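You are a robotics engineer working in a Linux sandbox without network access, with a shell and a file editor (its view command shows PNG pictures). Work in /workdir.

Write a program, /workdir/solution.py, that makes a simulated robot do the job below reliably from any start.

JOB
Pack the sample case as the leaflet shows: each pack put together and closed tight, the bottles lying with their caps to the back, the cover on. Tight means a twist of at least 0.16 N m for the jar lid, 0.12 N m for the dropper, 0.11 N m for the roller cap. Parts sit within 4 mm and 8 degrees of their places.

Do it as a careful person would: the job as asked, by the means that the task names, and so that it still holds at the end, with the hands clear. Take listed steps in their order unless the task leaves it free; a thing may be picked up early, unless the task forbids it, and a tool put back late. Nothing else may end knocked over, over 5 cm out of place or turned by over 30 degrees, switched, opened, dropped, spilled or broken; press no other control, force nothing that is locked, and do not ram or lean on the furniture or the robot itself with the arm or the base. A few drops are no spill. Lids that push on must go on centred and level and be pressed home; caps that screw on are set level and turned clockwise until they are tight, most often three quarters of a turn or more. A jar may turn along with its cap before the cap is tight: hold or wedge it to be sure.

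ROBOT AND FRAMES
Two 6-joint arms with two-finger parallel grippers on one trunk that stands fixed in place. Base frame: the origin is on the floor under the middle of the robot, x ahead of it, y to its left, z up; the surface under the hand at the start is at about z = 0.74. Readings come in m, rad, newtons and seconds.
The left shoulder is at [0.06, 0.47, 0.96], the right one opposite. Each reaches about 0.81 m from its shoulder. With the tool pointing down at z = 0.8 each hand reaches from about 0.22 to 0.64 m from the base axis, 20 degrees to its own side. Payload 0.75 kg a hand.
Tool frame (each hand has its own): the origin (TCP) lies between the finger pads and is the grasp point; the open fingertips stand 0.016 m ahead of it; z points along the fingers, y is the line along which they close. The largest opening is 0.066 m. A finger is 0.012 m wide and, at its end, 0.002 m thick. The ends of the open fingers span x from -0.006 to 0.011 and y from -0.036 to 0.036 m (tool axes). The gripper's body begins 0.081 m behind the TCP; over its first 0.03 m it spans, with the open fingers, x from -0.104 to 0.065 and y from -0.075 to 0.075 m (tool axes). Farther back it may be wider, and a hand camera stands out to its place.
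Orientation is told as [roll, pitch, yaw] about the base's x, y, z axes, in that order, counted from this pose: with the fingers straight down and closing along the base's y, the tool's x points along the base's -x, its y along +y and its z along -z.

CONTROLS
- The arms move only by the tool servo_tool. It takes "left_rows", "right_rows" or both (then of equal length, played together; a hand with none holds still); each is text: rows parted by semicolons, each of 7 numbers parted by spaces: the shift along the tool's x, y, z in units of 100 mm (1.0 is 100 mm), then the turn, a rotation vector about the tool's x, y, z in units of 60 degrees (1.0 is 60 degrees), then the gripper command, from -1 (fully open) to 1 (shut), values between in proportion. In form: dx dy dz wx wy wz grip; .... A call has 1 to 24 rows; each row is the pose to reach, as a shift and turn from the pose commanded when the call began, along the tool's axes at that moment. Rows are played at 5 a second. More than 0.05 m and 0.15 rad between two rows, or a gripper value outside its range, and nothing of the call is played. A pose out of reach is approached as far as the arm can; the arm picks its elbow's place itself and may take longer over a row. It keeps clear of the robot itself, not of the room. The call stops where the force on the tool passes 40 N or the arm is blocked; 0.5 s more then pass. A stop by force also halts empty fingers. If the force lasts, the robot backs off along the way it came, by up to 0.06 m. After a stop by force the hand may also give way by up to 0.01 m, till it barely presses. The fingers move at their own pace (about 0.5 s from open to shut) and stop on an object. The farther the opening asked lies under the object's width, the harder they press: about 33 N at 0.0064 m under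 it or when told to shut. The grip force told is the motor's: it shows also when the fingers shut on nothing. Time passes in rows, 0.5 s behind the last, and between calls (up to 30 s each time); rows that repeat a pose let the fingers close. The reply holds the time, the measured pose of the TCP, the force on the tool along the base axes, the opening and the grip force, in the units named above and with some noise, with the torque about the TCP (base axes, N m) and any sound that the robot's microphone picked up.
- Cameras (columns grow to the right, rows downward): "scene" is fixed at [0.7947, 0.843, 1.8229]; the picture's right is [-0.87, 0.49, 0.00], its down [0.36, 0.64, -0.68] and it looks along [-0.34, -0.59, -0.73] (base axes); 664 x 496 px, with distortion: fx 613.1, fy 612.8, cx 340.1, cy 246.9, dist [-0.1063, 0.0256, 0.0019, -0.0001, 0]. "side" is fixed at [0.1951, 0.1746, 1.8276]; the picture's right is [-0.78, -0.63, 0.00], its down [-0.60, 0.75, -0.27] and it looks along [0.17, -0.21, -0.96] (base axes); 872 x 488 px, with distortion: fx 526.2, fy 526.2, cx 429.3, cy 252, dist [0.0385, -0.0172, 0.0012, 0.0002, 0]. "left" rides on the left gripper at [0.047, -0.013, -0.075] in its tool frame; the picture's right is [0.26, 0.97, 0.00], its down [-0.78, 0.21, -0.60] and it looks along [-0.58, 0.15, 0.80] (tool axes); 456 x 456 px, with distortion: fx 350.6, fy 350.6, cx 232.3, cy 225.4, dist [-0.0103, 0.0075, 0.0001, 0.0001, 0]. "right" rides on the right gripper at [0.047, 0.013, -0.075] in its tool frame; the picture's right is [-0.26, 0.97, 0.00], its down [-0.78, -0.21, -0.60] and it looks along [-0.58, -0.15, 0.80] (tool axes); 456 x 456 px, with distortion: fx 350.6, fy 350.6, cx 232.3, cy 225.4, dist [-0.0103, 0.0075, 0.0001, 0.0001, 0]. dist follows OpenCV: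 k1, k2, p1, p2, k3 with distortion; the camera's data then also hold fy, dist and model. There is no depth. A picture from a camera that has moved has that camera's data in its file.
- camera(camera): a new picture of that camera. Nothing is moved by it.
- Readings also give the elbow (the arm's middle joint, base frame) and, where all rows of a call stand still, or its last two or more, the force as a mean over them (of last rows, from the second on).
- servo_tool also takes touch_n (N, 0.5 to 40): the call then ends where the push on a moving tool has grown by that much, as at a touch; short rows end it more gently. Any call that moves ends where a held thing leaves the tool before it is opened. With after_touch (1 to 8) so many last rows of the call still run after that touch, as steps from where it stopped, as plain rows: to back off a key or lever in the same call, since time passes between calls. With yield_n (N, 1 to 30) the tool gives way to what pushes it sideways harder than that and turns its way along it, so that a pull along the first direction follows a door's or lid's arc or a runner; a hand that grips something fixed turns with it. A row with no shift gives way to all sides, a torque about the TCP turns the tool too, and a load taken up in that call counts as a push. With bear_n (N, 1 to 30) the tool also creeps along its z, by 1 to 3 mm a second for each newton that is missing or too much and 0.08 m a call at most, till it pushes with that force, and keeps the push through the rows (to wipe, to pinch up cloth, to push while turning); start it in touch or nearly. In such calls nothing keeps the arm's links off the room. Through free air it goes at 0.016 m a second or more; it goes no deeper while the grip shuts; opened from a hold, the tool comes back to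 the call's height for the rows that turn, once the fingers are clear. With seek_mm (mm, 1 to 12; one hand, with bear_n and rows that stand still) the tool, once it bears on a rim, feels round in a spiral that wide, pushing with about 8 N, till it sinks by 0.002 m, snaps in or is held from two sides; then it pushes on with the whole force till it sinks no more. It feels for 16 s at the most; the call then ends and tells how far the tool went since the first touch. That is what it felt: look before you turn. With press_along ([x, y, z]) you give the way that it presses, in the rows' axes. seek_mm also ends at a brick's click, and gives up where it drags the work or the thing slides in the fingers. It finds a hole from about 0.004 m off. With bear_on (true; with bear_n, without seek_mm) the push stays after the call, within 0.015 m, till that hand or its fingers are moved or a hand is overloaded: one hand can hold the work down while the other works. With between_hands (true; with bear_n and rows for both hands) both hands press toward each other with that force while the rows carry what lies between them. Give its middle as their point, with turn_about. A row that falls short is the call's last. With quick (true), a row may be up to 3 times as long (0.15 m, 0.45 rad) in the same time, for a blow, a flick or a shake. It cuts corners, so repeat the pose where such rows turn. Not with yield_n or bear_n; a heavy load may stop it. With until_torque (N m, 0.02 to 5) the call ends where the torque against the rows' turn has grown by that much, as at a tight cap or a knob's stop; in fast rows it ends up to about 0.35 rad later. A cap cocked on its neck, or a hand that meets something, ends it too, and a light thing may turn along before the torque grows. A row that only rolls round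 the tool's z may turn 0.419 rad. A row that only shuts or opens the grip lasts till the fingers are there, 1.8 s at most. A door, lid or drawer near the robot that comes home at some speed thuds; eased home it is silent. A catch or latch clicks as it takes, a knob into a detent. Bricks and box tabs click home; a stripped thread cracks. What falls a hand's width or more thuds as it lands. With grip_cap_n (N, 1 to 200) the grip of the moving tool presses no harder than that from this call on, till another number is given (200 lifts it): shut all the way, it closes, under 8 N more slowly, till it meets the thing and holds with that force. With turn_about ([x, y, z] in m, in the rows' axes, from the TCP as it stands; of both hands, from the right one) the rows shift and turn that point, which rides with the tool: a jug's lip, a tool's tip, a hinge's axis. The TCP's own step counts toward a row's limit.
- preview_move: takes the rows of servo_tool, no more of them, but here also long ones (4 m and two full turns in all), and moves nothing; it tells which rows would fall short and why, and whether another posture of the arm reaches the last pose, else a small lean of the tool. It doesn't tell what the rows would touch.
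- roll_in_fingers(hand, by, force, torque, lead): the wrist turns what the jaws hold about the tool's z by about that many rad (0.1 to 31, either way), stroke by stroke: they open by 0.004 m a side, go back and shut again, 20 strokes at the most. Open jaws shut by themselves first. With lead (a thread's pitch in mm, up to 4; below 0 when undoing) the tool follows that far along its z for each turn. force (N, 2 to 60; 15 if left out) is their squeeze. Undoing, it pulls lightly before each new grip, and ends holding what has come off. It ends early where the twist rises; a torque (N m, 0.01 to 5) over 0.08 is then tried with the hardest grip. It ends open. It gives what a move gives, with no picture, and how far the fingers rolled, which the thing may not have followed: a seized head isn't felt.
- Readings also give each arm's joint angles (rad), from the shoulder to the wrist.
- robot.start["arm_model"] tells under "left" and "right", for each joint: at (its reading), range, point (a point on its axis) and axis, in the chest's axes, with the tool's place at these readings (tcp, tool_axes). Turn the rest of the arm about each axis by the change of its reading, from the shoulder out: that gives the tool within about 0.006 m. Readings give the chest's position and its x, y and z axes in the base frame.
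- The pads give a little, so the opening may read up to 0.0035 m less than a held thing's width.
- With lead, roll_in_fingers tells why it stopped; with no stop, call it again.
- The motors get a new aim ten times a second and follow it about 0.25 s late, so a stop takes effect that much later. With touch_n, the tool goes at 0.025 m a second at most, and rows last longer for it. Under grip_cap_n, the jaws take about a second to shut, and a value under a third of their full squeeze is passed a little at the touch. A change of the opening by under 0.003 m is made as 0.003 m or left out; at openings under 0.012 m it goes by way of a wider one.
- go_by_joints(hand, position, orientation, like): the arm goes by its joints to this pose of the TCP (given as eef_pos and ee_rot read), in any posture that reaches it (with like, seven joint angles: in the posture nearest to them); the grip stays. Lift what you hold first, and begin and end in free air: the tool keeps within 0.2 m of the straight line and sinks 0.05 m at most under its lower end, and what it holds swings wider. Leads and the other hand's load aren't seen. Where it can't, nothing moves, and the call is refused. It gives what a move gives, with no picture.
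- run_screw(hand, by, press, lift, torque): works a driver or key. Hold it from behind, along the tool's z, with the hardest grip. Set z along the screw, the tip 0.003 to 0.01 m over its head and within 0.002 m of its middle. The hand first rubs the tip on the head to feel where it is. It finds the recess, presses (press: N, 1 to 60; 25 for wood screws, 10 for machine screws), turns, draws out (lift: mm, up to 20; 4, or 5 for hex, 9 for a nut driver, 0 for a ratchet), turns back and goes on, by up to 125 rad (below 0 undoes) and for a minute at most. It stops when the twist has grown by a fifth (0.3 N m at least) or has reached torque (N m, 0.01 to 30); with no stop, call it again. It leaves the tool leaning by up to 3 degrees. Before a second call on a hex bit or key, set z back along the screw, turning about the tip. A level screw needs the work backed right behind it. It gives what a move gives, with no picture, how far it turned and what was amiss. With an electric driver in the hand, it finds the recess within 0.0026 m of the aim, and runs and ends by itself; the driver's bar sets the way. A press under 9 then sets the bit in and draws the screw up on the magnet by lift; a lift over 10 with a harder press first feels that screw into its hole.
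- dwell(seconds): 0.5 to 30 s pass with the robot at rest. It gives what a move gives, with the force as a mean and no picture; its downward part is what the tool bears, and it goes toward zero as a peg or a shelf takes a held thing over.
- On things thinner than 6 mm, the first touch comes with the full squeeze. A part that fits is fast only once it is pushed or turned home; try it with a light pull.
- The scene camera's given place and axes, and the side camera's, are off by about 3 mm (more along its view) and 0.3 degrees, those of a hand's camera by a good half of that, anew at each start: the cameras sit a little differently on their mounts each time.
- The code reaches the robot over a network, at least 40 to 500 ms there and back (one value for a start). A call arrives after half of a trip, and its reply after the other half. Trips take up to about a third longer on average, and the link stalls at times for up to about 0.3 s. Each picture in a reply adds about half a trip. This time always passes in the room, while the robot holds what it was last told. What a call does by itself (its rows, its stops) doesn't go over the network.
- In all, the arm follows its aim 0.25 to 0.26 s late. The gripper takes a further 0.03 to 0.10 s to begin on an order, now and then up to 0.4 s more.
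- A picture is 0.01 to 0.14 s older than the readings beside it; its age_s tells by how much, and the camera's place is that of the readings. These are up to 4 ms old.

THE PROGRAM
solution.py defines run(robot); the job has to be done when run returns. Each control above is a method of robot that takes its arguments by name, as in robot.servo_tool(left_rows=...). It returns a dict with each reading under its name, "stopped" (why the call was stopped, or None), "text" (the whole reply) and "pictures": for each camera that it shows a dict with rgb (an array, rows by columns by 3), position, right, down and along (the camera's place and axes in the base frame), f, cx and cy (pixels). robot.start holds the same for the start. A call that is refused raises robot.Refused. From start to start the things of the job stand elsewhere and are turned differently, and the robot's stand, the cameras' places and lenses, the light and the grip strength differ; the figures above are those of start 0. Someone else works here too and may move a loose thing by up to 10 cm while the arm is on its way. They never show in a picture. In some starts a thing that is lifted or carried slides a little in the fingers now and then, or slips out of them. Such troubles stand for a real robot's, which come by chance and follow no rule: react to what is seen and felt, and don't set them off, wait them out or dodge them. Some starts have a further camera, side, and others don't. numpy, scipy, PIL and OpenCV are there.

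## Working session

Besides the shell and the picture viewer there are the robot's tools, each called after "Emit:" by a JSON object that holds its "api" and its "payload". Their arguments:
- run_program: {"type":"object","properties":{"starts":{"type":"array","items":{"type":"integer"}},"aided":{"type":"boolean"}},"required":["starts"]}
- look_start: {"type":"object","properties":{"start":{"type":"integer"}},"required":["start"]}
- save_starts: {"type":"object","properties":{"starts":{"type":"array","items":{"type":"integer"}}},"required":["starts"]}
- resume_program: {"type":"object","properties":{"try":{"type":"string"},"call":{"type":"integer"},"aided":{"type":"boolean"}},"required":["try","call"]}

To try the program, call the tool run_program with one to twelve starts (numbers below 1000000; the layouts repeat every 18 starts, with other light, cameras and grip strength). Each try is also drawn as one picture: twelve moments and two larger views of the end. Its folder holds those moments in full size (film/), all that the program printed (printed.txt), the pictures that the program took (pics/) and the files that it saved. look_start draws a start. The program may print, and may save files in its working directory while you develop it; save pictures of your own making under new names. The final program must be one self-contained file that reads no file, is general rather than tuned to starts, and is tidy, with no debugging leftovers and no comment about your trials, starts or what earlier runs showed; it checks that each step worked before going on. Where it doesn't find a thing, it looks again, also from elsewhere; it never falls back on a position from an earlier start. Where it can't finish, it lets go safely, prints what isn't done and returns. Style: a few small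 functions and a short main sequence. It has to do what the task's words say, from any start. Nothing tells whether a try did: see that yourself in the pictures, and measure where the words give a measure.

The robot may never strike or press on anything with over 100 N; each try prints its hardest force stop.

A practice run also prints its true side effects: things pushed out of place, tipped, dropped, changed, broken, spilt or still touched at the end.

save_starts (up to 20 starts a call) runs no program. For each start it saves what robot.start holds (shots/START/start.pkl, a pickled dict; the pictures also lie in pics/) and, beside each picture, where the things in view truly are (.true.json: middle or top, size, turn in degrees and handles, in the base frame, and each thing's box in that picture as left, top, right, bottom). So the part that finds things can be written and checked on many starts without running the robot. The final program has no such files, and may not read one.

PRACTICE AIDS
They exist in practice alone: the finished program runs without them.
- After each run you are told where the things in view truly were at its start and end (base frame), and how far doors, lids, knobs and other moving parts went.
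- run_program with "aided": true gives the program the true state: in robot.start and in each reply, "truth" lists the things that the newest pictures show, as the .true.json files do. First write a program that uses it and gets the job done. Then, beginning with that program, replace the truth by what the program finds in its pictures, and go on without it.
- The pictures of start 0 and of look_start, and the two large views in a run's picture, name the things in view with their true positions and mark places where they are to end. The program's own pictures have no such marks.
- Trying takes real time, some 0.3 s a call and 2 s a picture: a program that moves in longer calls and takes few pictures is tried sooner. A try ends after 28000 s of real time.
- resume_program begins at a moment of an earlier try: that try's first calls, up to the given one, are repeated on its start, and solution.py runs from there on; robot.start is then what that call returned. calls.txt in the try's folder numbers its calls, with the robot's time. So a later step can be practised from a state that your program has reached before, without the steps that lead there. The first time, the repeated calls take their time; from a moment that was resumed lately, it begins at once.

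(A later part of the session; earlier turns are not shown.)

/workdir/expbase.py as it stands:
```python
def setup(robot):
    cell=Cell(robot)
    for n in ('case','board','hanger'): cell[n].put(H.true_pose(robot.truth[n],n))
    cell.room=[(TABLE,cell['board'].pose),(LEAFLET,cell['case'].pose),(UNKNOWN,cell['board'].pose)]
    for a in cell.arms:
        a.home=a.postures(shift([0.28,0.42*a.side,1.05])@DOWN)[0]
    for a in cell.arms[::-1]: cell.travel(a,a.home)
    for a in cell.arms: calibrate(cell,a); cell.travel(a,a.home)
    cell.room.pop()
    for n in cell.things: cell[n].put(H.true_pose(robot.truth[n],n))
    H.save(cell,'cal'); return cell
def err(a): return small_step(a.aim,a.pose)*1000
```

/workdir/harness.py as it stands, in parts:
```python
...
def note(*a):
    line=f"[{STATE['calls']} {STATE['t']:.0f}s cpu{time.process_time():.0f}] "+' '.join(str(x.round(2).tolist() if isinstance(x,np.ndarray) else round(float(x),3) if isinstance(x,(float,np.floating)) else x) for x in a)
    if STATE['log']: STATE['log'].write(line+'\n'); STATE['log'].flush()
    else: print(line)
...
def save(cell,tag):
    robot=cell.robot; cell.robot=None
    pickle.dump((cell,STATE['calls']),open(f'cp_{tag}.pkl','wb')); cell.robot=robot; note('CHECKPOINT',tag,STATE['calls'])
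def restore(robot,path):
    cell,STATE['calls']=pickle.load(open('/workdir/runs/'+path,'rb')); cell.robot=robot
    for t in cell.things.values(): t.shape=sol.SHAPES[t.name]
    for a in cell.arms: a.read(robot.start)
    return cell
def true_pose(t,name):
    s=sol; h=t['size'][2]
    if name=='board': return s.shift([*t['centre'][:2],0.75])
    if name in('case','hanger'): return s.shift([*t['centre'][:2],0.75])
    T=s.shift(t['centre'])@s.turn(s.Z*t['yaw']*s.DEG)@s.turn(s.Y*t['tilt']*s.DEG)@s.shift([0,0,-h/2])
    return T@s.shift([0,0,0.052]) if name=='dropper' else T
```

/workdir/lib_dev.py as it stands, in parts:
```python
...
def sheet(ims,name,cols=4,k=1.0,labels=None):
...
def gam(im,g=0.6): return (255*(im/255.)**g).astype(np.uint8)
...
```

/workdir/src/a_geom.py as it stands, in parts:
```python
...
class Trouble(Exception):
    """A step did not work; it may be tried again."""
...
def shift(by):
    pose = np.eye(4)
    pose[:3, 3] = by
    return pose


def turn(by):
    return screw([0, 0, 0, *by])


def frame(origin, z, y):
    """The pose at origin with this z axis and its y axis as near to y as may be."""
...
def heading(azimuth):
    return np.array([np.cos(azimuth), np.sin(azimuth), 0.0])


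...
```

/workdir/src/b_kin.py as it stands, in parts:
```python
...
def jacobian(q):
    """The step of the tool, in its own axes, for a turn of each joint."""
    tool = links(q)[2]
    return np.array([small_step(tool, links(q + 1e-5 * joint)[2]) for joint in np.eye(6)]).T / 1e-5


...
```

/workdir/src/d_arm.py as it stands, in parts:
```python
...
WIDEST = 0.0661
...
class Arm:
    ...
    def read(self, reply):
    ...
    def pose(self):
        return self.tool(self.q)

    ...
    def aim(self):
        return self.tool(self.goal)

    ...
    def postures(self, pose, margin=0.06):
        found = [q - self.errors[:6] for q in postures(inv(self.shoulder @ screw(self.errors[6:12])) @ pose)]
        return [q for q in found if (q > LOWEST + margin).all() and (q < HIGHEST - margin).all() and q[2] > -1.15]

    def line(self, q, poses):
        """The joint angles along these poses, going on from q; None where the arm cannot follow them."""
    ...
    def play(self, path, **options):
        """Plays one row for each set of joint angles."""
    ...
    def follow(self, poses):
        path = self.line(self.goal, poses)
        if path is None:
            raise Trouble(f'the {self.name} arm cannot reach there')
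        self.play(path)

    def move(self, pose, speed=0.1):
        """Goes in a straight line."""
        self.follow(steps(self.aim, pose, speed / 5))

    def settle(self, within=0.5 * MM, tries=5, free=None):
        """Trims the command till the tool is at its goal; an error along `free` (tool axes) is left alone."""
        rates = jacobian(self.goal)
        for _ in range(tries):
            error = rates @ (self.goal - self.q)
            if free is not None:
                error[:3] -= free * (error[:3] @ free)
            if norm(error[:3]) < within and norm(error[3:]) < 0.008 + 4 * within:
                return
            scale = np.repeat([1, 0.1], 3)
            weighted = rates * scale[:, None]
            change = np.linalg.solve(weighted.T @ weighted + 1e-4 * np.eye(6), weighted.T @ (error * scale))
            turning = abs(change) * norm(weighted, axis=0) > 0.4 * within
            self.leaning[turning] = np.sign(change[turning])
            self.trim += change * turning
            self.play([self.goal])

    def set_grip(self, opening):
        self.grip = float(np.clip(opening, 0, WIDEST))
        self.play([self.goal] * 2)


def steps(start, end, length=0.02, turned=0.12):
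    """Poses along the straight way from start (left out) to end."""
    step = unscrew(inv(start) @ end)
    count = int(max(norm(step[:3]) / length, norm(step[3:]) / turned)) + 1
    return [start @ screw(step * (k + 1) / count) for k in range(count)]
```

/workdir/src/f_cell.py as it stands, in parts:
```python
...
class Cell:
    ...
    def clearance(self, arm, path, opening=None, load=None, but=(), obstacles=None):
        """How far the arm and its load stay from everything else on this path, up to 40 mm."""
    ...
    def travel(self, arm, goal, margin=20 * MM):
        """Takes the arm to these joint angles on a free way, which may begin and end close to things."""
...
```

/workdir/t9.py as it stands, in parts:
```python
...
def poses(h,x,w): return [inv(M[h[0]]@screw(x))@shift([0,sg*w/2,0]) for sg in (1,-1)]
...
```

```bash
cd /workdir; cat $(ls -d runs/* | tail -1)/log.txt | cut -d' ' -f2,4- | cut -c1-200
```

```text
92s dwell [0.85, -0.76, -0.57, 3.19, -1.41, 1.93] [1.3, -3.8, 3.6, -3.8, 0.8, 5.0] [0.588, 0.257, 0.0, 1.784, -0.016, 1.086, 0.579] [0.3981, -0.2471, 0.8997]
93s dwell [1.09, -0.84, 0.01, 4.53, -0.26, 1.75] [1.7, -2.7, 4.0, -4.4, 0.9, 5.4] [0.59, 0.258, 0.0, 1.784, -0.016, 1.084, 0.579] [0.3979, -0.2472, 0.8992]
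94s dwell [0.84, -0.94, 0.19, 4.61, -0.4, 1.88] [1.2, -2.0, 3.7, -4.5, 0.5, 5.2] [0.59, 0.258, 0.0, 1.784, -0.016, 1.084, 0.579] [0.3982, -0.2473, 0.899]
95s dwell [0.84, -0.94, 0.36, 4.69, -0.27, 1.88] [1.2, -1.6, 3.8, -4.5, 0.2, 5.2] [0.59, 0.258, 0.0, 1.784, -0.016, 1.084, 0.579] [0.3982, -0.2473, 0.8988]
96s zero [0.92, -0.93, 0.45, 4.76, -0.11, 1.85] [1.3, -1.6, 4.1, -4.5, 0.1, 5.2] [0.59, 0.258, 0.0, 1.784, -0.016, 1.084, 0.579] [0.3981, -0.2473, 0.8987]
97s zero [0.92, -0.93, 0.53, 4.8, -0.05, 1.86] [1.3, -1.4, 4.1, -4.5, -0.1, 5.2] [0.59, 0.258, 0.0, 1.784, -0.016, 1.084, 0.579] [0.3981, -0.2473, 0.8986]
98s zero [0.93, -0.85, 0.62, 4.77, -0.02, 1.82] [1.5, -1.2, 4.1, -4.4, -0.3, 5.3] [0.59, 0.258, 0.0, 1.784, -0.016, 1.084, 0.579] [0.3981, -0.2472, 0.8985]
99s zero [1.24, -0.91, 0.53, 4.9, 0.34, 1.75] [1.8, -2.0, 4.9, -4.4, 0.0, 5.5] [0.59, 0.258, 0.0, 1.784, -0.016, 1.084, 0.579] [0.3977, -0.2473, 0.8986]
100s zero [1.27, -0.9, 0.71, 5.07, 1.61, 1.89] [1.5, -1.1, 4.3, -3.7, 1.0, 5.1] [0.59, 0.26, 0.0, 1.784, -0.016, 1.084, 0.579] [0.3977, -0.2473, 0.8985]
100s zero [1.27, -0.9, 0.71, 5.07, 1.61, 1.89] [1.5, -1.1, 4.3, -3.7, 1.0, 5.1] [0.59, 0.26, 0.0, 1.784, -0.016, 1.084, 0.579] [0.3977, -0.2473, 0.8985]
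101s zero [1.27, -0.9, 0.8, 5.12, 1.67, 1.89] [1.5, -0.9, 4.3, -3.7, 0.8, 5.1] [0.59, 0.26, 0.0, 1.784, -0.016, 1.084, 0.579] [0.3977, -0.2473, 0.8984]
102s zero [1.35, -0.9, 0.88, 5.18, 1.83, 1.87] [1.7, -0.9, 4.6, -3.7, 0.7, 5.2] [0.59, 0.26, 0.0, 1.784, -0.016, 1.084, 0.579] [0.3976, -0.2473, 0.8983]
104s zero4 [1.35, -0.81, 1.06, 5.19, 1.93, 1.83] [1.8, -0.4, 4.6, -3.6, 0.3, 5.3] [0.59, 0.26, 0.0, 1.784, -0.016, 1.084, 0.579] [0.3976, -0.2472, 0.8981]
105s zero4 [1.27, -0.9, 1.23, 5.32, 1.98, 1.9] [1.5, -0.0, 4.7, -3.7, -0.0, 5.1] [0.59, 0.26, 0.0, 1.784, -0.016, 1.084, 0.579] [0.3977, -0.2473, 0.8979]
107s zero4 [1.35, -0.89, 1.31, 5.39, 2.14, 1.88] [1.7, 0.0, 4.9, -3.7, -0.1, 5.2] [0.59, 0.26, 0.0, 1.784, -0.016, 1.084, 0.579] [0.3976, -0.2473, 0.8978]
108s zero4 [1.31, -0.87, 1.45, 5.54, 2.37, 1.88] [1.7, 0.5, 4.7, -3.7, -0.1, 5.2] [0.59, 0.262, 0.0, 1.784, -0.016, 1.084, 0.579] [0.3976, -0.2473, 0.8977]
109s j4 [1.31, -0.9, 1.55, 6.11, 2.43, 1.77] [1.8, 0.8, 4.6, -4.2, 0.0, 5.5] [0.59, 0.262, 0.0, 1.784, -0.016, 1.084, 0.579] [0.3976, -0.2473, 0.8976]
110s j4 [1.35, -0.9, 1.66, 6.16, 3.02, 1.84] [1.7, 1.2, 4.4, -3.9, 0.3, 5.3] [0.59, 0.262, 0.0, 1.784, -0.016, 1.084, 0.579] [0.3976, -0.2473, 0.8975]
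111s j4 [1.63, -0.82, 1.67, 6.1, 3.19, 1.72] [2.2, 0.7, 5.2, -3.7, 0.2, 5.6] [0.59, 0.262, 0.0, 1.785, -0.016, 1.084, 0.579] [0.3973, -0.2472, 0.8975]
112s j4 [1.71, -0.82, 1.76, 6.17, 3.35, 1.69] [2.3, 0.8, 5.4, -3.7, 0.0, 5.6] [0.59, 0.262, 0.0, 1.785, -0.016, 1.084, 0.579] [0.3972, -0.2472, 0.8974]
112s j4 [1.78, -0.9, 1.93, 6.35, 3.6, 1.71] [2.2, 0.9, 5.9, -3.7, -0.3, 5.6] [0.59, 0.262, 0.0, 1.785, -0.016, 1.084, 0.579] [0.3971, -0.2473, 0.8972]
113s j4 [1.86, -0.89, 2.01, 6.42, 3.76, 1.68] [2.3, 0.9, 6.2, -3.6, -0.4, 5.7] [0.59, 0.262, 0.0, 1.785, -0.016, 1.084, 0.579] [0.397, -0.2473, 0.8971]
114s j4 [1.93, -0.88, 2.15, 6.22, 3.51, 1.66] [2.4, 0.8, 6.9, -3.6, -1.3, 5.7] [0.59, 0.262, 0.0, 1.785, -0.016, 1.082, 0.579] [0.3969, -0.2473, 0.897]
115s j4 [1.93, -1.03, 2.41, 6.05, 4.03, 1.89] [1.9, 1.1, 7.3, -3.1, -1.7, 5.2] [0.59, 0.262, 0.0, 1.785, -0.014, 1.082, 0.579] [0.3969, -0.2475, 0.8967]
116s j4 [2.14, -1.17, 2.56, 6.09, 5.08, 2.05] [1.6, 1.2, 7.9, -2.5, -1.4, 4.8] [0.59, 0.262, 0.0, 1.787, -0.014, 1.082, 0.579] [0.3968, -0.2476, 0.8966]
117s j4 [2.21, -1.25, 2.73, 6.27, 5.32, 2.07] [1.6, 1.3, 8.3, -2.5, -1.7, 4.8] [0.59, 0.262, 0.0, 1.787, -0.014, 1.082, 0.579] [0.3967, -0.2477, 0.8964]
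117s j1 [3.72, -2.42, 3.32, 12.37, 14.15, 2.1] [1.3, 2.9, 8.2, -2.7, 7.6, 4.6] [0.59, 0.264, 0.0, 1.787, -0.014, 1.091, 0.579] [0.3952, -0.2489, 0.8958]
118s j1 [3.73, -2.34, 3.4, 12.33, 14.19, 2.06] [1.5, 3.2, 8.1, -2.6, 7.4, 4.7] [0.59, 0.264, 0.0, 1.787, -0.014, 1.091, 0.579] [0.3952, -0.2488, 0.8957]
119s j1 [3.73, -2.34, 3.49, 12.37, 14.25, 2.06] [1.5, 3.3, 8.2, -2.6, 7.2, 4.7] [0.59, 0.264, 0.0, 1.787, -0.014, 1.091, 0.579] [0.3952, -0.2488, 0.8956]
120s j1 [3.42, -2.16, 3.59, 11.9, 12.52, 1.93] [1.7, 3.5, 8.3, -3.3, 5.2, 5.1] [0.59, 0.264, 0.0, 1.787, -0.014, 1.089, 0.579] [0.3955, -0.2486, 0.8955]
121s j1 [3.4, -2.16, 3.73, 11.67, 12.17, 1.93] [1.7, 3.5, 8.8, -3.3, 4.3, 5.1] [0.59, 0.264, 0.0, 1.787, -0.014, 1.087, 0.579] [0.3955, -0.2486, 0.8954]
122s j1 [3.38, -2.14, 3.84, 11.77, 12.32, 1.93] [1.7, 3.9, 8.7, -3.3, 4.2, 5.1] [0.59, 0.265, 0.0, 1.787, -0.014, 1.087, 0.579] [0.3955, -0.2486, 0.8953]
123s j1 [3.48, -1.88, 4.02, 11.65, 12.46, 1.78] [2.3, 4.3, 8.6, -3.1, 3.9, 5.5] [0.59, 0.265, 0.0, 1.787, -0.014, 1.087, 0.579] [0.3954, -0.2483, 0.8951]
124s j1 [3.54, -1.93, 4.12, 11.57, 12.34, 1.79] [2.3, 4.2, 9.2, -3.1, 3.3, 5.5] [0.59, 0.265, 0.0, 1.789, -0.014, 1.087, 0.579] [0.3954, -0.2483, 0.895]
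124s swing [3.31, -1.42, 4.08, 8.67, 12.31, 2.28] [1.8, 4.5, 8.5, -0.4, 2.0, 4.3] [0.59, 0.265, 0.0, 1.787, -0.012, 1.086, 0.579] [0.3956, -0.2479, 0.895]
125s swing [3.16, -1.33, 4.04, 8.55, 11.15, 2.12] [2.1, 4.4, 8.6, -1.0, 1.0, 4.7] [0.59, 0.265, 0.0, 1.787, -0.012, 1.086, 0.579] [0.3957, -0.2478, 0.895]
126s swing [3.08, -1.33, 4.04, 8.53, 11.05, 2.15] [2.0, 4.5, 8.4, -1.1, 1.0, 4.6] [0.59, 0.265, 0.0, 1.787, -0.012, 1.086, 0.579] [0.3958, -0.2478, 0.895]
127s swing [3.08, -1.33, 4.0, 8.22, 10.58, 2.15] [2.0, 4.2, 8.8, -1.1, 0.4, 4.6] [0.59, 0.265, 0.0, 1.787, -0.012, 1.084, 0.579] [0.3958, -0.2478, 0.8951]
```

```bash
cd /workdir; python3 - <<'E'
s=open('/workdir/src/d_arm.py').read()
a=s.index("    def settle("); b=s.index("    def set_grip")
s=s[:a]+'''    def settle(self, within=0.6 * MM, tries=5, free=np.zeros(3)):
        """Trims the big joints till the TCP is at its goal; an error along the direction `free` is left alone."""
        rates = self.aim[:3, :3] @ jacobian(self.goal)[:3, :3]
        for _ in range(tries):
            error = self.aim[:3, 3] - self.pose[:3, 3]
            error -= free * (error @ free)
            if norm(error) < within:
                return
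            change = np.r_[np.linalg.solve(rates.T @ rates + 0.002 * np.eye(3), rates.T @ error), 0, 0, 0]
            turning = np.r_[abs(change[:3]) * norm(rates, axis=0) > 0.5 * within, [False] * 3]
            self.leaning[turning] = np.clip(self.leaning + 1.7 * np.sign(change), -1, 1)[turning]
            self.leaning[3:] = 0
            self.trim += change * turning
            self.play([self.goal])

'''+s[b:]
open('/workdir/src/d_arm.py','w').write(s)
E
cat >> expbase.py <<'E'
def truth(robot,*names):
    robot.camera(camera='scene')
    for n in names:
        t=robot.truth[n]; note('  TRUE',n,(np.array(t['centre'])*1000).round(),t['yaw'],t['tilt'],'' if t['call']==H.STATE['calls'] else 'OLD',{k:v for k,v in t.items() if k not in('name','centre','size','yaw','tilt','box','call','foot_top_z')} or '')
def snap(robot,cam,tag):
    cv2.imwrite(f's_{tag}.png',robot.camera(camera=cam)['pictures'][cam]['rgb'][...,::-1])
def upright(s,tilt,az,flip,back=8):
    return frame(Z*s*MM,-Z*np.cos(tilt)+heading(az)*np.sin(tilt),flip*heading(az+np.pi/2))@shift(-np.array([2.8,0,16.4-back])*MM)
def comfort(q): return min((q-LOWEST).min(),(HIGHEST-q).min(),abs(q[4])*2,(q[2]+1.15)*2,0.8)-0.15*abs(q[3])
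def best(cell,a,poses,opening,but,load=None):
    c=sorted([(comfort(q),i,q) for i,T in enumerate(poses) for q in a.postures(T)],key=lambda x:-x[0])
    for sc,i,q in c:
        p=a.line(q,steps(poses[i],shift(Z*.04)@poses[i]))
        if p is not None and cell.clearance(a,[q]+p,opening,load,but)>0.002: return poses[i],p[-1]
    raise Trouble('none')
def state(a,tag): note(tag,'err',err(a).round(1),'open',a.opening*1000,'F',a.force,'T',a.torque)
def pick(cell,a,thing,grasps,width,squeeze=0.0064,opening=WIDEST):
    T,q=best(cell,a,[thing.pose@g for g in grasps],opening,[thing,cell['board']])
    a.set_grip(opening); cell.travel(a,q); a.move(shift(Z*.004)@T); a.settle(); a.move(T,.02); state(a,'at '+thing.name)
    a.set_grip(width-squeeze); a.play([a.goal]*3); state(a,'shut'); thing.put(thing.pose,a); a.move(shift(Z*.05)@T); state(a,'lifted')
def over(cell,a,thing,goal,azs):
    T,q=best(cell,a,[goal@turn(Z*az)@inv(thing.local) for az in azs],WIDEST,[cell[n] for n in('case','jar','cup','liner','board','cover','lid','perfume bottle')],np.zeros((0,3)))
    cell.travel(a,q); return T
E
cat > exp.py <<'E'
def go(robot):
    cell=H.restore(robot,'007_start9/cp_cal.pkl'); a=cell.left
    AZ=np.arange(0,360,10)*DEG; P=cell['case'].pose@shift([.034,.084,0.006]); note('pocket',P[:3,3]*1000)
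    jar,cup,liner,lid=[cell[n] for n in('jar','cup','liner','lid')]
    def G(s,back): return [upright(s,25*DEG,az,1,back) for az in AZ]
    pick(cell,a,jar,G(26,8),.051); truth(robot,'jar')
    T=over(cell,a,jar,P,AZ); a.move(shift(Z*.024)@T); a.settle(); truth(robot,'jar'); state(a,'over')
    for z in (16,12,8,4,0,-4):
        a.move(shift(Z*z*MM)@T,.02); state(a,f'z{z}')
    truth(robot,'jar'); snap(robot,'left','jar'); a.set_grip(WIDEST); a.move(shift(Z*.05)@T); truth(robot,'jar'); jar.put(H.true_pose(robot.truth['jar'],'jar')); snap(robot,'left','jar2')
    for t,s,back,z0,lift in ((cup,27,4,4,30),(liner,7,4,26,10)):
        pick(cell,a,t,G(s,back),.046,.003); truth(robot,t.name)
        T=over(cell,a,t,jar.pose@shift(Z*z0*MM),AZ); a.move(shift(Z*lift*MM)@T); a.settle(); truth(robot,t.name); snap(robot,'left',t.name)
        for z in (8,4,2,0,-2):
            a.move(shift(Z*z*MM)@T,.03); state(a,f'z{z}')
        truth(robot,t.name); a.set_grip(WIDEST); a.move(shift(Z*.05)@T); truth(robot,t.name,'jar'); t.put(H.true_pose(robot.truth[t.name],t.name),jar); snap(robot,'left',t.name+'2')
    H.save(cell,'liner')
E
```

```text
(no output)
```

Emit:
{"api": "resume_program", "payload": {"try": "007_start9", "call": 67, "aided": true}}

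```text
start 9: the program ran to its end; ended at 173 s after 94 calls; force stops 0; side effects: none; picture: runs/009_start9/film.png
truly, at the start (base frame, m): cream jar middle [0.297, 0.413, 0.766], turned -32.0 degrees; inner cup middle [0.513, 0.192, 0.764], turned 48.0 degrees; jar liner middle [0.289, 0.138, 0.754], turned -60.0 degrees; dropper bottle middle [0.392, -0.149, 0.788], turned 37.0 degrees; roller bottle middle [0.264, -0.253, 0.781], turned 116.0 degrees; perfume bottle middle [0.311, -0.074, 0.791], turned 41.0 degrees; powder compact middle [0.287, -0.409, 0.759], turned -12.0 degrees; case cover middle [0.455, 0.382, 0.787], turned 88.0 degrees; jar lid middle [0.297, 0.037, 0.758], turned 128.0 degrees; dropper middle [0.487, -0.18, 0.809], turned -90.0 degrees; roller insert middle [0.516, -0.368, 0.757], turned 38.0 degrees; roller cap middle [0.344, -0.417, 0.76], turned 4.0 degrees; perfume cap middle [0.453, -0.401, 0.763], turned 29.0 degrees; dropper hanger middle [0.487, -0.18, 0.782], turned -90.0 degrees; kitting board middle [0.402, 0.02, 0.745], turned -90.0 degrees; sample case middle [0.447, 0.02, 0.763], turned -90.0 degrees
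truly, at the end (base frame, m): cream jar middle [0.482, 0.104, 0.778], turned 28.0 degrees; inner cup middle [0.482, 0.105, 0.781], turned 40.0 degrees; jar liner middle [0.482, 0.104, 0.793], turned -89.0 degrees; dropper bottle middle [0.392, -0.149, 0.788], turned 37.0 degrees; roller bottle middle [0.264, -0.253, 0.781], turned 116.0 degrees; perfume bottle middle [0.311, -0.074, 0.791], turned 41.0 degrees; powder compact middle [0.287, -0.409, 0.759], turned -12.0 degrees; case cover middle [0.455, 0.382, 0.787], turned 88.0 degrees; jar lid middle [0.297, 0.037, 0.758], turned 128.0 degrees; dropper middle [0.487, -0.18, 0.809], turned -90.0 degrees; roller insert middle [0.516, -0.368, 0.757], turned 38.0 degrees; roller cap middle [0.344, -0.417, 0.76], turned 4.0 degrees; perfume cap middle [0.453, -0.401, 0.763], turned 29.0 degrees; sample case middle [0.447, 0.02, 0.763], turned -90.0 degrees; kitting board middle [0.402, 0.02, 0.745], turned -90.0 degrees; sample case leaflet middle [0.724, 0.029, 0.873], turned -82.0 degrees
```

```bash
cd /workdir; cat > last.sh <<'E'
#!/bin/bash
d=$(ls -d /workdir/runs/* | tail -1); cat $d/log.txt | cut -d' ' -f4- | cut -c1-${1:-190}
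python3 - $d <<'P'
import sys,glob,os
from lib_dev import *
fs=sorted(glob.glob(sys.argv[1]+'/s_*.png'),key=os.path.getmtime)
if fs: sheet([gam(np.array(Image.open(f)),.8) for f in fs],'a',min(4,len(fs)),1 if len(fs)<9 else .8,[os.path.basename(f)[2:-4] for f in fs])
P
E
chmod +x last.sh; ./last.sh
```

```text
pocket [481.0, 104.0, 756.0]
at jar err [-0.4, 0.2, -1.1, -1.6, 4.5, 5.9] open 65.9 F [2.6, 1.1, 4.5] T [-0.15, 0.17, -0.12]
shut err [-0.5, 0.2, -0.7, -4.3, 3.8, 2.9] open 50.9 F [2.5, 2.3, 7.3] T [-0.08, -0.03, -0.05]
lifted err [-0.0, -0.4, 1.4, 2.7, 3.4, 2.0] open 50.9 F [-1.2, 0.5, -7.6] T [0.1, -0.21, 0.12]
  TRUE jar [296.0, 413.0, 814.0] -32.0 0  
  TRUE jar [481.0, 105.0, 795.0] 30.0 0  
over err [-0.1, 0.3, 0.2, -1.3, 3.2, 5.0] open 50.9 F [7.0, -7.0, -3.2] T [0.25, 0.22, -0.03]
z16 err [-0.6, 0.7, -1.3, -1.6, 1.1, -1.3] open 50.9 F [1.6, -2.1, 2.4] T [0.14, 0.23, 0.05]
z12 err [-0.8, 0.5, -1.9, -1.0, -2.6, -2.3] open 50.9 F [1.9, -2.4, 2.7] T [0.15, 0.2, -0.02]
z8 err [-0.6, 0.5, -1.7, -0.9, -1.1, -2.3] open 50.9 F [0.4, 0.0, 3.8] T [0.16, 0.24, 0.0]
z4 err [-1.1, 0.4, -2.2, -0.7, -2.4, -2.3] open 50.9 F [0.2, -1.1, 4.8] T [0.13, 0.27, -0.04]
z0 err [-3.6, 0.9, -4.9, -0.9, -8.4, -1.5] open 50.9 F [-0.7, -2.3, 7.9] T [0.19, 0.26, 0.0]
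z-4 err [-5.5, 1.0, -7.7, -0.7, -12.0, -2.4] open 50.9 F [-4.6, 3.3, 11.7] T [0.25, 0.31, -0.02]
  TRUE jar [482.0, 104.0, 777.0] 30.0 0  
  TRUE jar [482.0, 104.0, 778.0] 30.0 0  
at cup err [1.2, 0.2, 0.9, 1.3, 6.8, 0.1] open 65.8 F [-7.7, 3.4, 3.3] T [0.2, 0.24, 0.02]
shut err [-0.7, 1.0, 0.9, -2.0, -3.2, 3.3] open 46.2 F [-1.0, 0.6, 3.0] T [0.1, 0.23, -0.02]
lifted err [-0.6, 1.0, 3.9, -0.1, 5.5, -5.5] open 46.2 F [0.9, -0.7, -5.3] T [-0.15, -0.21, 0.04]
  TRUE cup [515.0, 192.0, 813.0] 49.0 0  
  TRUE cup [483.0, 104.0, 810.0] 40.0 0  
z8 err [-2.4, -1.7, -3.2, 3.7, -4.3, 4.1] open 46.1 F [-1.6, 1.2, 8.4] T [0.2, 0.26, -0.03]
z4 err [-3.0, -2.2, -3.4, 4.3, -7.4, 4.5] open 45.3 F [-0.5, -0.4, 8.5] T [0.3, 0.24, 0.07]
z2 err [-4.1, -2.1, -4.6, 4.3, -10.7, 3.9] open 45.3 F [-2.3, 1.4, 9.9] T [0.39, 0.19, 0.06]
z0 err [-5.2, -1.9, -5.9, 4.5, -13.2, 3.6] open 45.1 F [-2.0, 0.9, 10.6] T [0.38, 0.2, 0.1]
z-2 err [-6.3, -1.8, -7.4, 4.3, -15.9, 3.7] open 45.1 F [-4.2, 2.9, 13.3] T [0.44, 0.21, 0.15]
  TRUE cup [483.0, 104.0, 790.0] 45.0 4  
  TRUE cup [482.0, 104.0, 781.0] 41.0 0  
  TRUE jar [482.0, 104.0, 778.0] 28.0 0  
at liner err [-3.3, -1.9, -2.3, 9.8, -7.5, -6.6] open 65.9 F [-3.4, 6.3, 3.9] T [0.17, -0.08, 0.07]
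shut err [-3.5, -3.0, -1.7, 10.4, -8.3, -10.2] open 45.6 F [-1.8, 5.1, 2.7] T [-0.12, 0.11, 0.01]
lifted err [-1.0, -0.2, -1.2, 2.9, -4.0, -8.0] open 45.4 F [0.7, 0.4, -5.6] T [-0.24, -0.03, -0.16]
  TRUE liner [288.0, 138.0, 803.0] -57.0 0  
  TRUE liner [481.0, 101.0, 801.0] -87.0 1  
z8 err [-0.6, 0.3, -1.5, -2.4, 0.1, -0.6] open 45.4 F [0.6, -0.5, 2.5] T [0.12, 0.08, -0.03]
z4 err [-1.5, 0.3, -2.7, -1.8, -1.1, -0.4] open 45.4 F [1.1, -1.1, 3.2] T [0.28, 0.22, -0.03]
z2 err [-2.8, 0.3, -3.8, -1.2, -5.3, -0.2] open 45.4 F [1.1, -1.6, 5.7] T [0.23, 0.21, 0.01]
z0 err [-3.7, 0.5, -5.1, -1.4, -7.1, -0.3] open 45.4 F [-0.4, 0.1, 5.9] T [0.17, 0.25, 0.01]
z-2 err [-4.9, 0.7, -6.4, -1.0, -11.1, -1.1] open 45.4 F [-0.6, 0.9, 8.6] T [0.22, 0.24, -0.06]
  TRUE liner [483.0, 100.0, 798.0] -87.0 3  
  TRUE liner [482.0, 104.0, 793.0] -89.0 0  
  TRUE jar [482.0, 104.0, 778.0] 28.0 0  
CHECKPOINT liner 161
```

```bash
cd /workdir; cat > exp.py <<'E'
def go(robot):
    cell=H.restore(robot,'009_start9/cp_liner.pkl'); a=cell.left
    AZ=np.arange(0,360,10)*DEG
    jar,cup,liner,lid=[cell[n] for n in('jar','cup','liner','lid')]
    def G(s,back): return [upright(s,20*DEG,az,1,back) for az in AZ]
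    pick(cell,a,lid,G(12,8),.053); truth(robot,'lid')
    P=jar.pose@shift(Z*.021); P[:3,:3]=np.eye(3); g=inv(lid.local); az0=np.arctan2(g[1,2],g[0,2]); out=np.arctan2(P[1,3]-.47,P[0,3]-.06)
    def at(az,z): return P@shift(Z*z*MM)@turn(Z*(out-az0+az*DEG))@g
    cell.travel(a,max(a.postures(at(45,45)),key=comfort)); a.move(at(45,20)); a.settle(); truth(robot,'lid'); snap(robot,'left','lid')
    for z in (14,10,6,2,-2):
        a.move(at(45,z),.03); state(a,f'z{z}'); 
    truth(robot,'lid','jar'); H.save(cell,'lidon')
    for k in range(6):
        for az in (15,-15,-45):
            a.follow([at(az+d,-2) for d in np.arange(25,-1,-5)]); state(a,f'az{az}')
        truth(robot,'lid','jar'); 
        a.move(at(-45,2)); a.set_grip(WIDEST); a.follow([at(d,2) for d in np.arange(-40,46,5)]); a.settle(); a.set_grip(0.045); a.move(at(45,-2))
    snap(robot,'left','end')
E
```

```text
(no output)
```

Emit:
{"api": "resume_program", "payload": {"try": "009_start9", "call": 161, "aided": true}}

```text
start 9: the program ran to its end; ended at 308 s after 110 calls; force stops 0; side effects: case lid is still touched; picture: runs/010_start9/film.png
truly, at the start (base frame, m): cream jar middle [0.297, 0.413, 0.766], turned -32.0 degrees; inner cup middle [0.513, 0.192, 0.764], turned 48.0 degrees; jar liner middle [0.289, 0.138, 0.754], turned -60.0 degrees; dropper bottle middle [0.392, -0.149, 0.788], turned 37.0 degrees; roller bottle middle [0.264, -0.253, 0.781], turned 116.0 degrees; perfume bottle middle [0.311, -0.074, 0.791], turned 41.0 degrees; powder compact middle [0.287, -0.409, 0.759], turned -12.0 degrees; case cover middle [0.455, 0.382, 0.787], turned 88.0 degrees; jar lid middle [0.297, 0.037, 0.758], turned 128.0 degrees; dropper middle [0.487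, -0.18, 0.809], turned -90.0 degrees; roller insert middle [0.516, -0.368, 0.757], turned 38.0 degrees; roller cap middle [0.344, -0.417, 0.76], turned 4.0 degrees; perfume cap middle [0.453, -0.401, 0.763], turned 29.0 degrees; dropper hanger middle [0.487, -0.18, 0.782], turned -90.0 degrees; kitting board middle [0.402, 0.02, 0.745], turned -90.0 degrees; sample case middle [0.447, 0.02, 0.763], turned -90.0 degrees
truly, at the end (base frame, m): cream jar middle [0.482, 0.104, 0.778], turned 174.0 degrees; inner cup middle [0.482, 0.104, 0.781], turned -175.0 degrees; jar liner middle [0.481, 0.104, 0.793], turned 57.0 degrees; dropper bottle middle [0.392, -0.149, 0.788], turned 37.0 degrees; roller bottle middle [0.264, -0.253, 0.781], turned 116.0 degrees; perfume bottle middle [0.311, -0.074, 0.791], turned 41.0 degrees; powder compact middle [0.287, -0.409, 0.759], turned -12.0 degrees; case cover middle [0.455, 0.382, 0.787], turned 88.0 degrees; jar lid middle [0.482, 0.104, 0.794], turned 13.0 degrees; dropper middle [0.487, -0.18, 0.809], turned -90.0 degrees; roller insert middle [0.516, -0.368, 0.757], turned 38.0 degrees; roller cap middle [0.344, -0.417, 0.76], turned 4.0 degrees; perfume cap middle [0.453, -0.401, 0.763], turned 29.0 degrees; sample case middle [0.448, 0.02, 0.763], turned -90.0 degrees; kitting board middle [0.402, 0.02, 0.745], turned -90.0 degrees; sample case leaflet middle [0.724, 0.029, 0.873], turned -82.0 degrees
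```

```bash
cd /workdir; ./last.sh
```

```text
at lid err [-2.3, -0.7, -2.1, 0.6, -7.1, 1.3] open 65.9 F [-5.6, 7.3, 2.1] T [-0.18, -0.08, 0.0]
shut err [-3.0, -0.4, -1.9, 0.3, -8.9, 1.3] open 53.1 F [-3.6, 6.7, 3.2] T [-0.24, -0.11, 0.07]
lifted err [-0.3, -0.9, 0.4, 2.5, 3.1, -0.5] open 53.1 F [0.1, 0.8, -5.9] T [-0.26, -0.08, 0.03]
  TRUE lid [295.0, 38.0, 805.0] 128.0 0  
  TRUE lid [481.0, 105.0, 810.0] -166.0 0  
z14 err [-1.6, -0.1, -3.4, 2.9, -2.9, 1.5] open 53.1 F [1.1, -1.5, 3.1] T [0.17, 0.2, 0.09]
z10 err [-1.6, 0.0, -3.4, 1.9, -2.2, -0.1] open 53.1 F [0.5, -2.2, 3.3] T [0.21, 0.26, 0.1]
z6 err [-2.1, -0.0, -4.2, 3.8, -5.1, -1.2] open 53.1 F [1.3, -1.5, 2.3] T [0.16, 0.18, 0.07]
z2 err [-1.4, 0.5, -4.1, 0.9, -1.7, 0.5] open 53.1 F [-2.3, 2.3, 4.1] T [0.18, 0.16, 0.09]
z-2 err [-2.9, -0.4, -7.3, 5.7, -3.8, -0.6] open 53.1 F [-0.5, -0.9, 9.7] T [0.32, 0.25, 0.14]
  TRUE lid [483.0, 104.0, 798.0] -166.0 0  
  TRUE jar [483.0, 104.0, 778.0] 28.0 0  
CHECKPOINT lidon 190
az15 err [-3.1, -0.2, -6.6, -0.4, -4.3, -0.4] open 53.1 F [4.0, -3.7, 1.3] T [0.29, 0.08, 0.05]
az-15 err [-3.1, 0.1, -6.5, -0.2, -9.2, -0.9] open 53.1 F [-8.5, 6.4, 6.4] T [-0.06, -0.16, 0.07]
az-45 err [-3.0, 0.8, -6.3, -10.1, -9.1, -3.0] open 53.1 F [-11.2, 7.2, 4.5] T [-0.01, -0.14, 0.11]
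  TRUE lid [482.0, 103.0, 797.0] 104.0 1  
  TRUE jar [482.0, 103.0, 778.0] 22.0 0  
az15 err [-1.5, 1.0, -1.8, 2.1, -0.8, -1.6] open 53.1 F [6.8, -7.5, 1.1] T [0.35, 0.12, 0.05]
az-15 err [-1.5, 0.1, -1.6, -4.8, -3.5, -5.3] open 53.1 F [-8.8, 6.3, 3.5] T [-0.13, -0.2, 0.03]
az-45 err [-1.2, 0.2, -1.5, -6.1, -3.2, -7.6] open 53.1 F [-11.0, 6.5, 4.6] T [0.02, -0.17, 0.08]
  TRUE lid [482.0, 103.0, 796.0] 15.0 0  
  TRUE jar [482.0, 103.0, 778.0] -7.0 0  
az15 err [-2.7, -0.4, -3.3, -1.0, -5.8, -7.2] open 53.1 F [9.7, -9.0, -1.0] T [0.3, 0.25, 0.08]
az-15 err [-2.1, -0.2, -3.6, -1.2, -6.0, -2.8] open 53.1 F [-10.3, 7.2, 1.8] T [-0.1, -0.16, 0.05]
az-45 err [-1.8, 1.4, -3.8, -6.5, -4.8, 0.2] open 53.1 F [-10.3, 6.7, 1.4] T [-0.02, -0.22, 0.08]
  TRUE lid [483.0, 104.0, 796.0] -76.0 0  
  TRUE jar [483.0, 104.0, 778.0] -71.0 0  
az15 err [-1.8, 0.0, -2.9, -4.1, -0.3, -5.8] open 53.1 F [5.6, -6.1, 2.1] T [0.3, 0.25, 0.05]
az-15 err [-1.4, -0.1, -2.7, -3.7, -3.5, -1.0] open 53.1 F [-9.7, 6.5, 2.9] T [-0.16, -0.22, 0.03]
az-45 err [-1.4, 1.0, -2.5, -10.1, -1.7, -3.1] open 53.1 F [-8.7, 6.0, 1.9] T [-0.05, -0.24, 0.08]
  TRUE lid [482.0, 102.0, 795.0] -166.0 0  
  TRUE jar [482.0, 102.0, 778.0] -96.0 0  
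az15 err [-2.8, -0.4, -2.2, 0.2, -2.6, -5.2] open 53.1 F [8.1, -8.3, 0.2] T [0.35, 0.14, 0.04]
az-15 err [-2.7, -0.0, -1.8, -6.3, -4.2, -4.0] open 53.1 F [-9.1, 6.6, 4.2] T [-0.1, -0.2, 0.02]
az-45 err [-1.9, 0.1, -2.3, -4.8, -5.0, 1.9] open 53.1 F [-9.0, 6.5, 2.9] T [-0.01, -0.26, 0.11]
  TRUE lid [481.0, 103.0, 795.0] 104.0 0  
  TRUE jar [481.0, 103.0, 778.0] -136.0 0  
az15 err [-3.1, -0.5, -3.4, 2.1, -10.6, -3.0] open 53.1 F [4.6, -5.2, -0.8] T [0.05, 0.02, 0.04]
az-15 err [-2.6, -0.8, -3.3, -6.5, -7.8, -3.5] open 53.1 F [-9.4, 5.9, 2.6] T [-0.18, -0.28, -0.02]
az-45 err [-3.2, 1.1, -3.4, -7.0, -4.2, 0.1] open 53.1 F [-10.3, 5.7, 3.5] T [-0.07, -0.28, 0.09]
  TRUE lid [482.0, 103.0, 794.0] 14.0 0  
  TRUE jar [483.0, 103.0, 778.0] 174.0 0  
```

```bash
cd /workdir && ls && wc -l src/*.py *.py
```

```text
__pycache__
cal005.pkl
casefits.pkl
collect1.py
devrob.py
devvis.py
exp.py
expbase.py
fitkin.py
harness.py
kin.py
last.sh
lib_dev.py
pics
rect.py
runs
sfm.py
shots
solution.py
src
start0
t1.py
t10.py
t11.py
t12.py
t13.py
t2.py
t3.py
t4.py
t5.py
t6.py
t7.py
t8.py
t9.py
view
  152 src/a_geom.py
   77 src/b_kin.py
  124 src/c_vision.py
  143 src/d_arm.py
   55 src/e_things.py
  115 src/f_cell.py
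   99 src/g_calib.py
   37 collect1.py
   36 devrob.py
   26 devvis.py
   18 exp.py
   35 expbase.py
   50 fitkin.py
   47 harness.py
   34 kin.py
   21 lib_dev.py
   23 rect.py
   74 sfm.py
    7 solution.py
   19 t1.py
   14 t10.py
   28 t11.py
   40 t12.py
   15 t13.py
   18 t2.py
   23 t3.py
   27 t4.py
   15 t5.py
   18 t6.py
    6 t7.py
    4 t8.py
   41 t9.py
 1441 total
```

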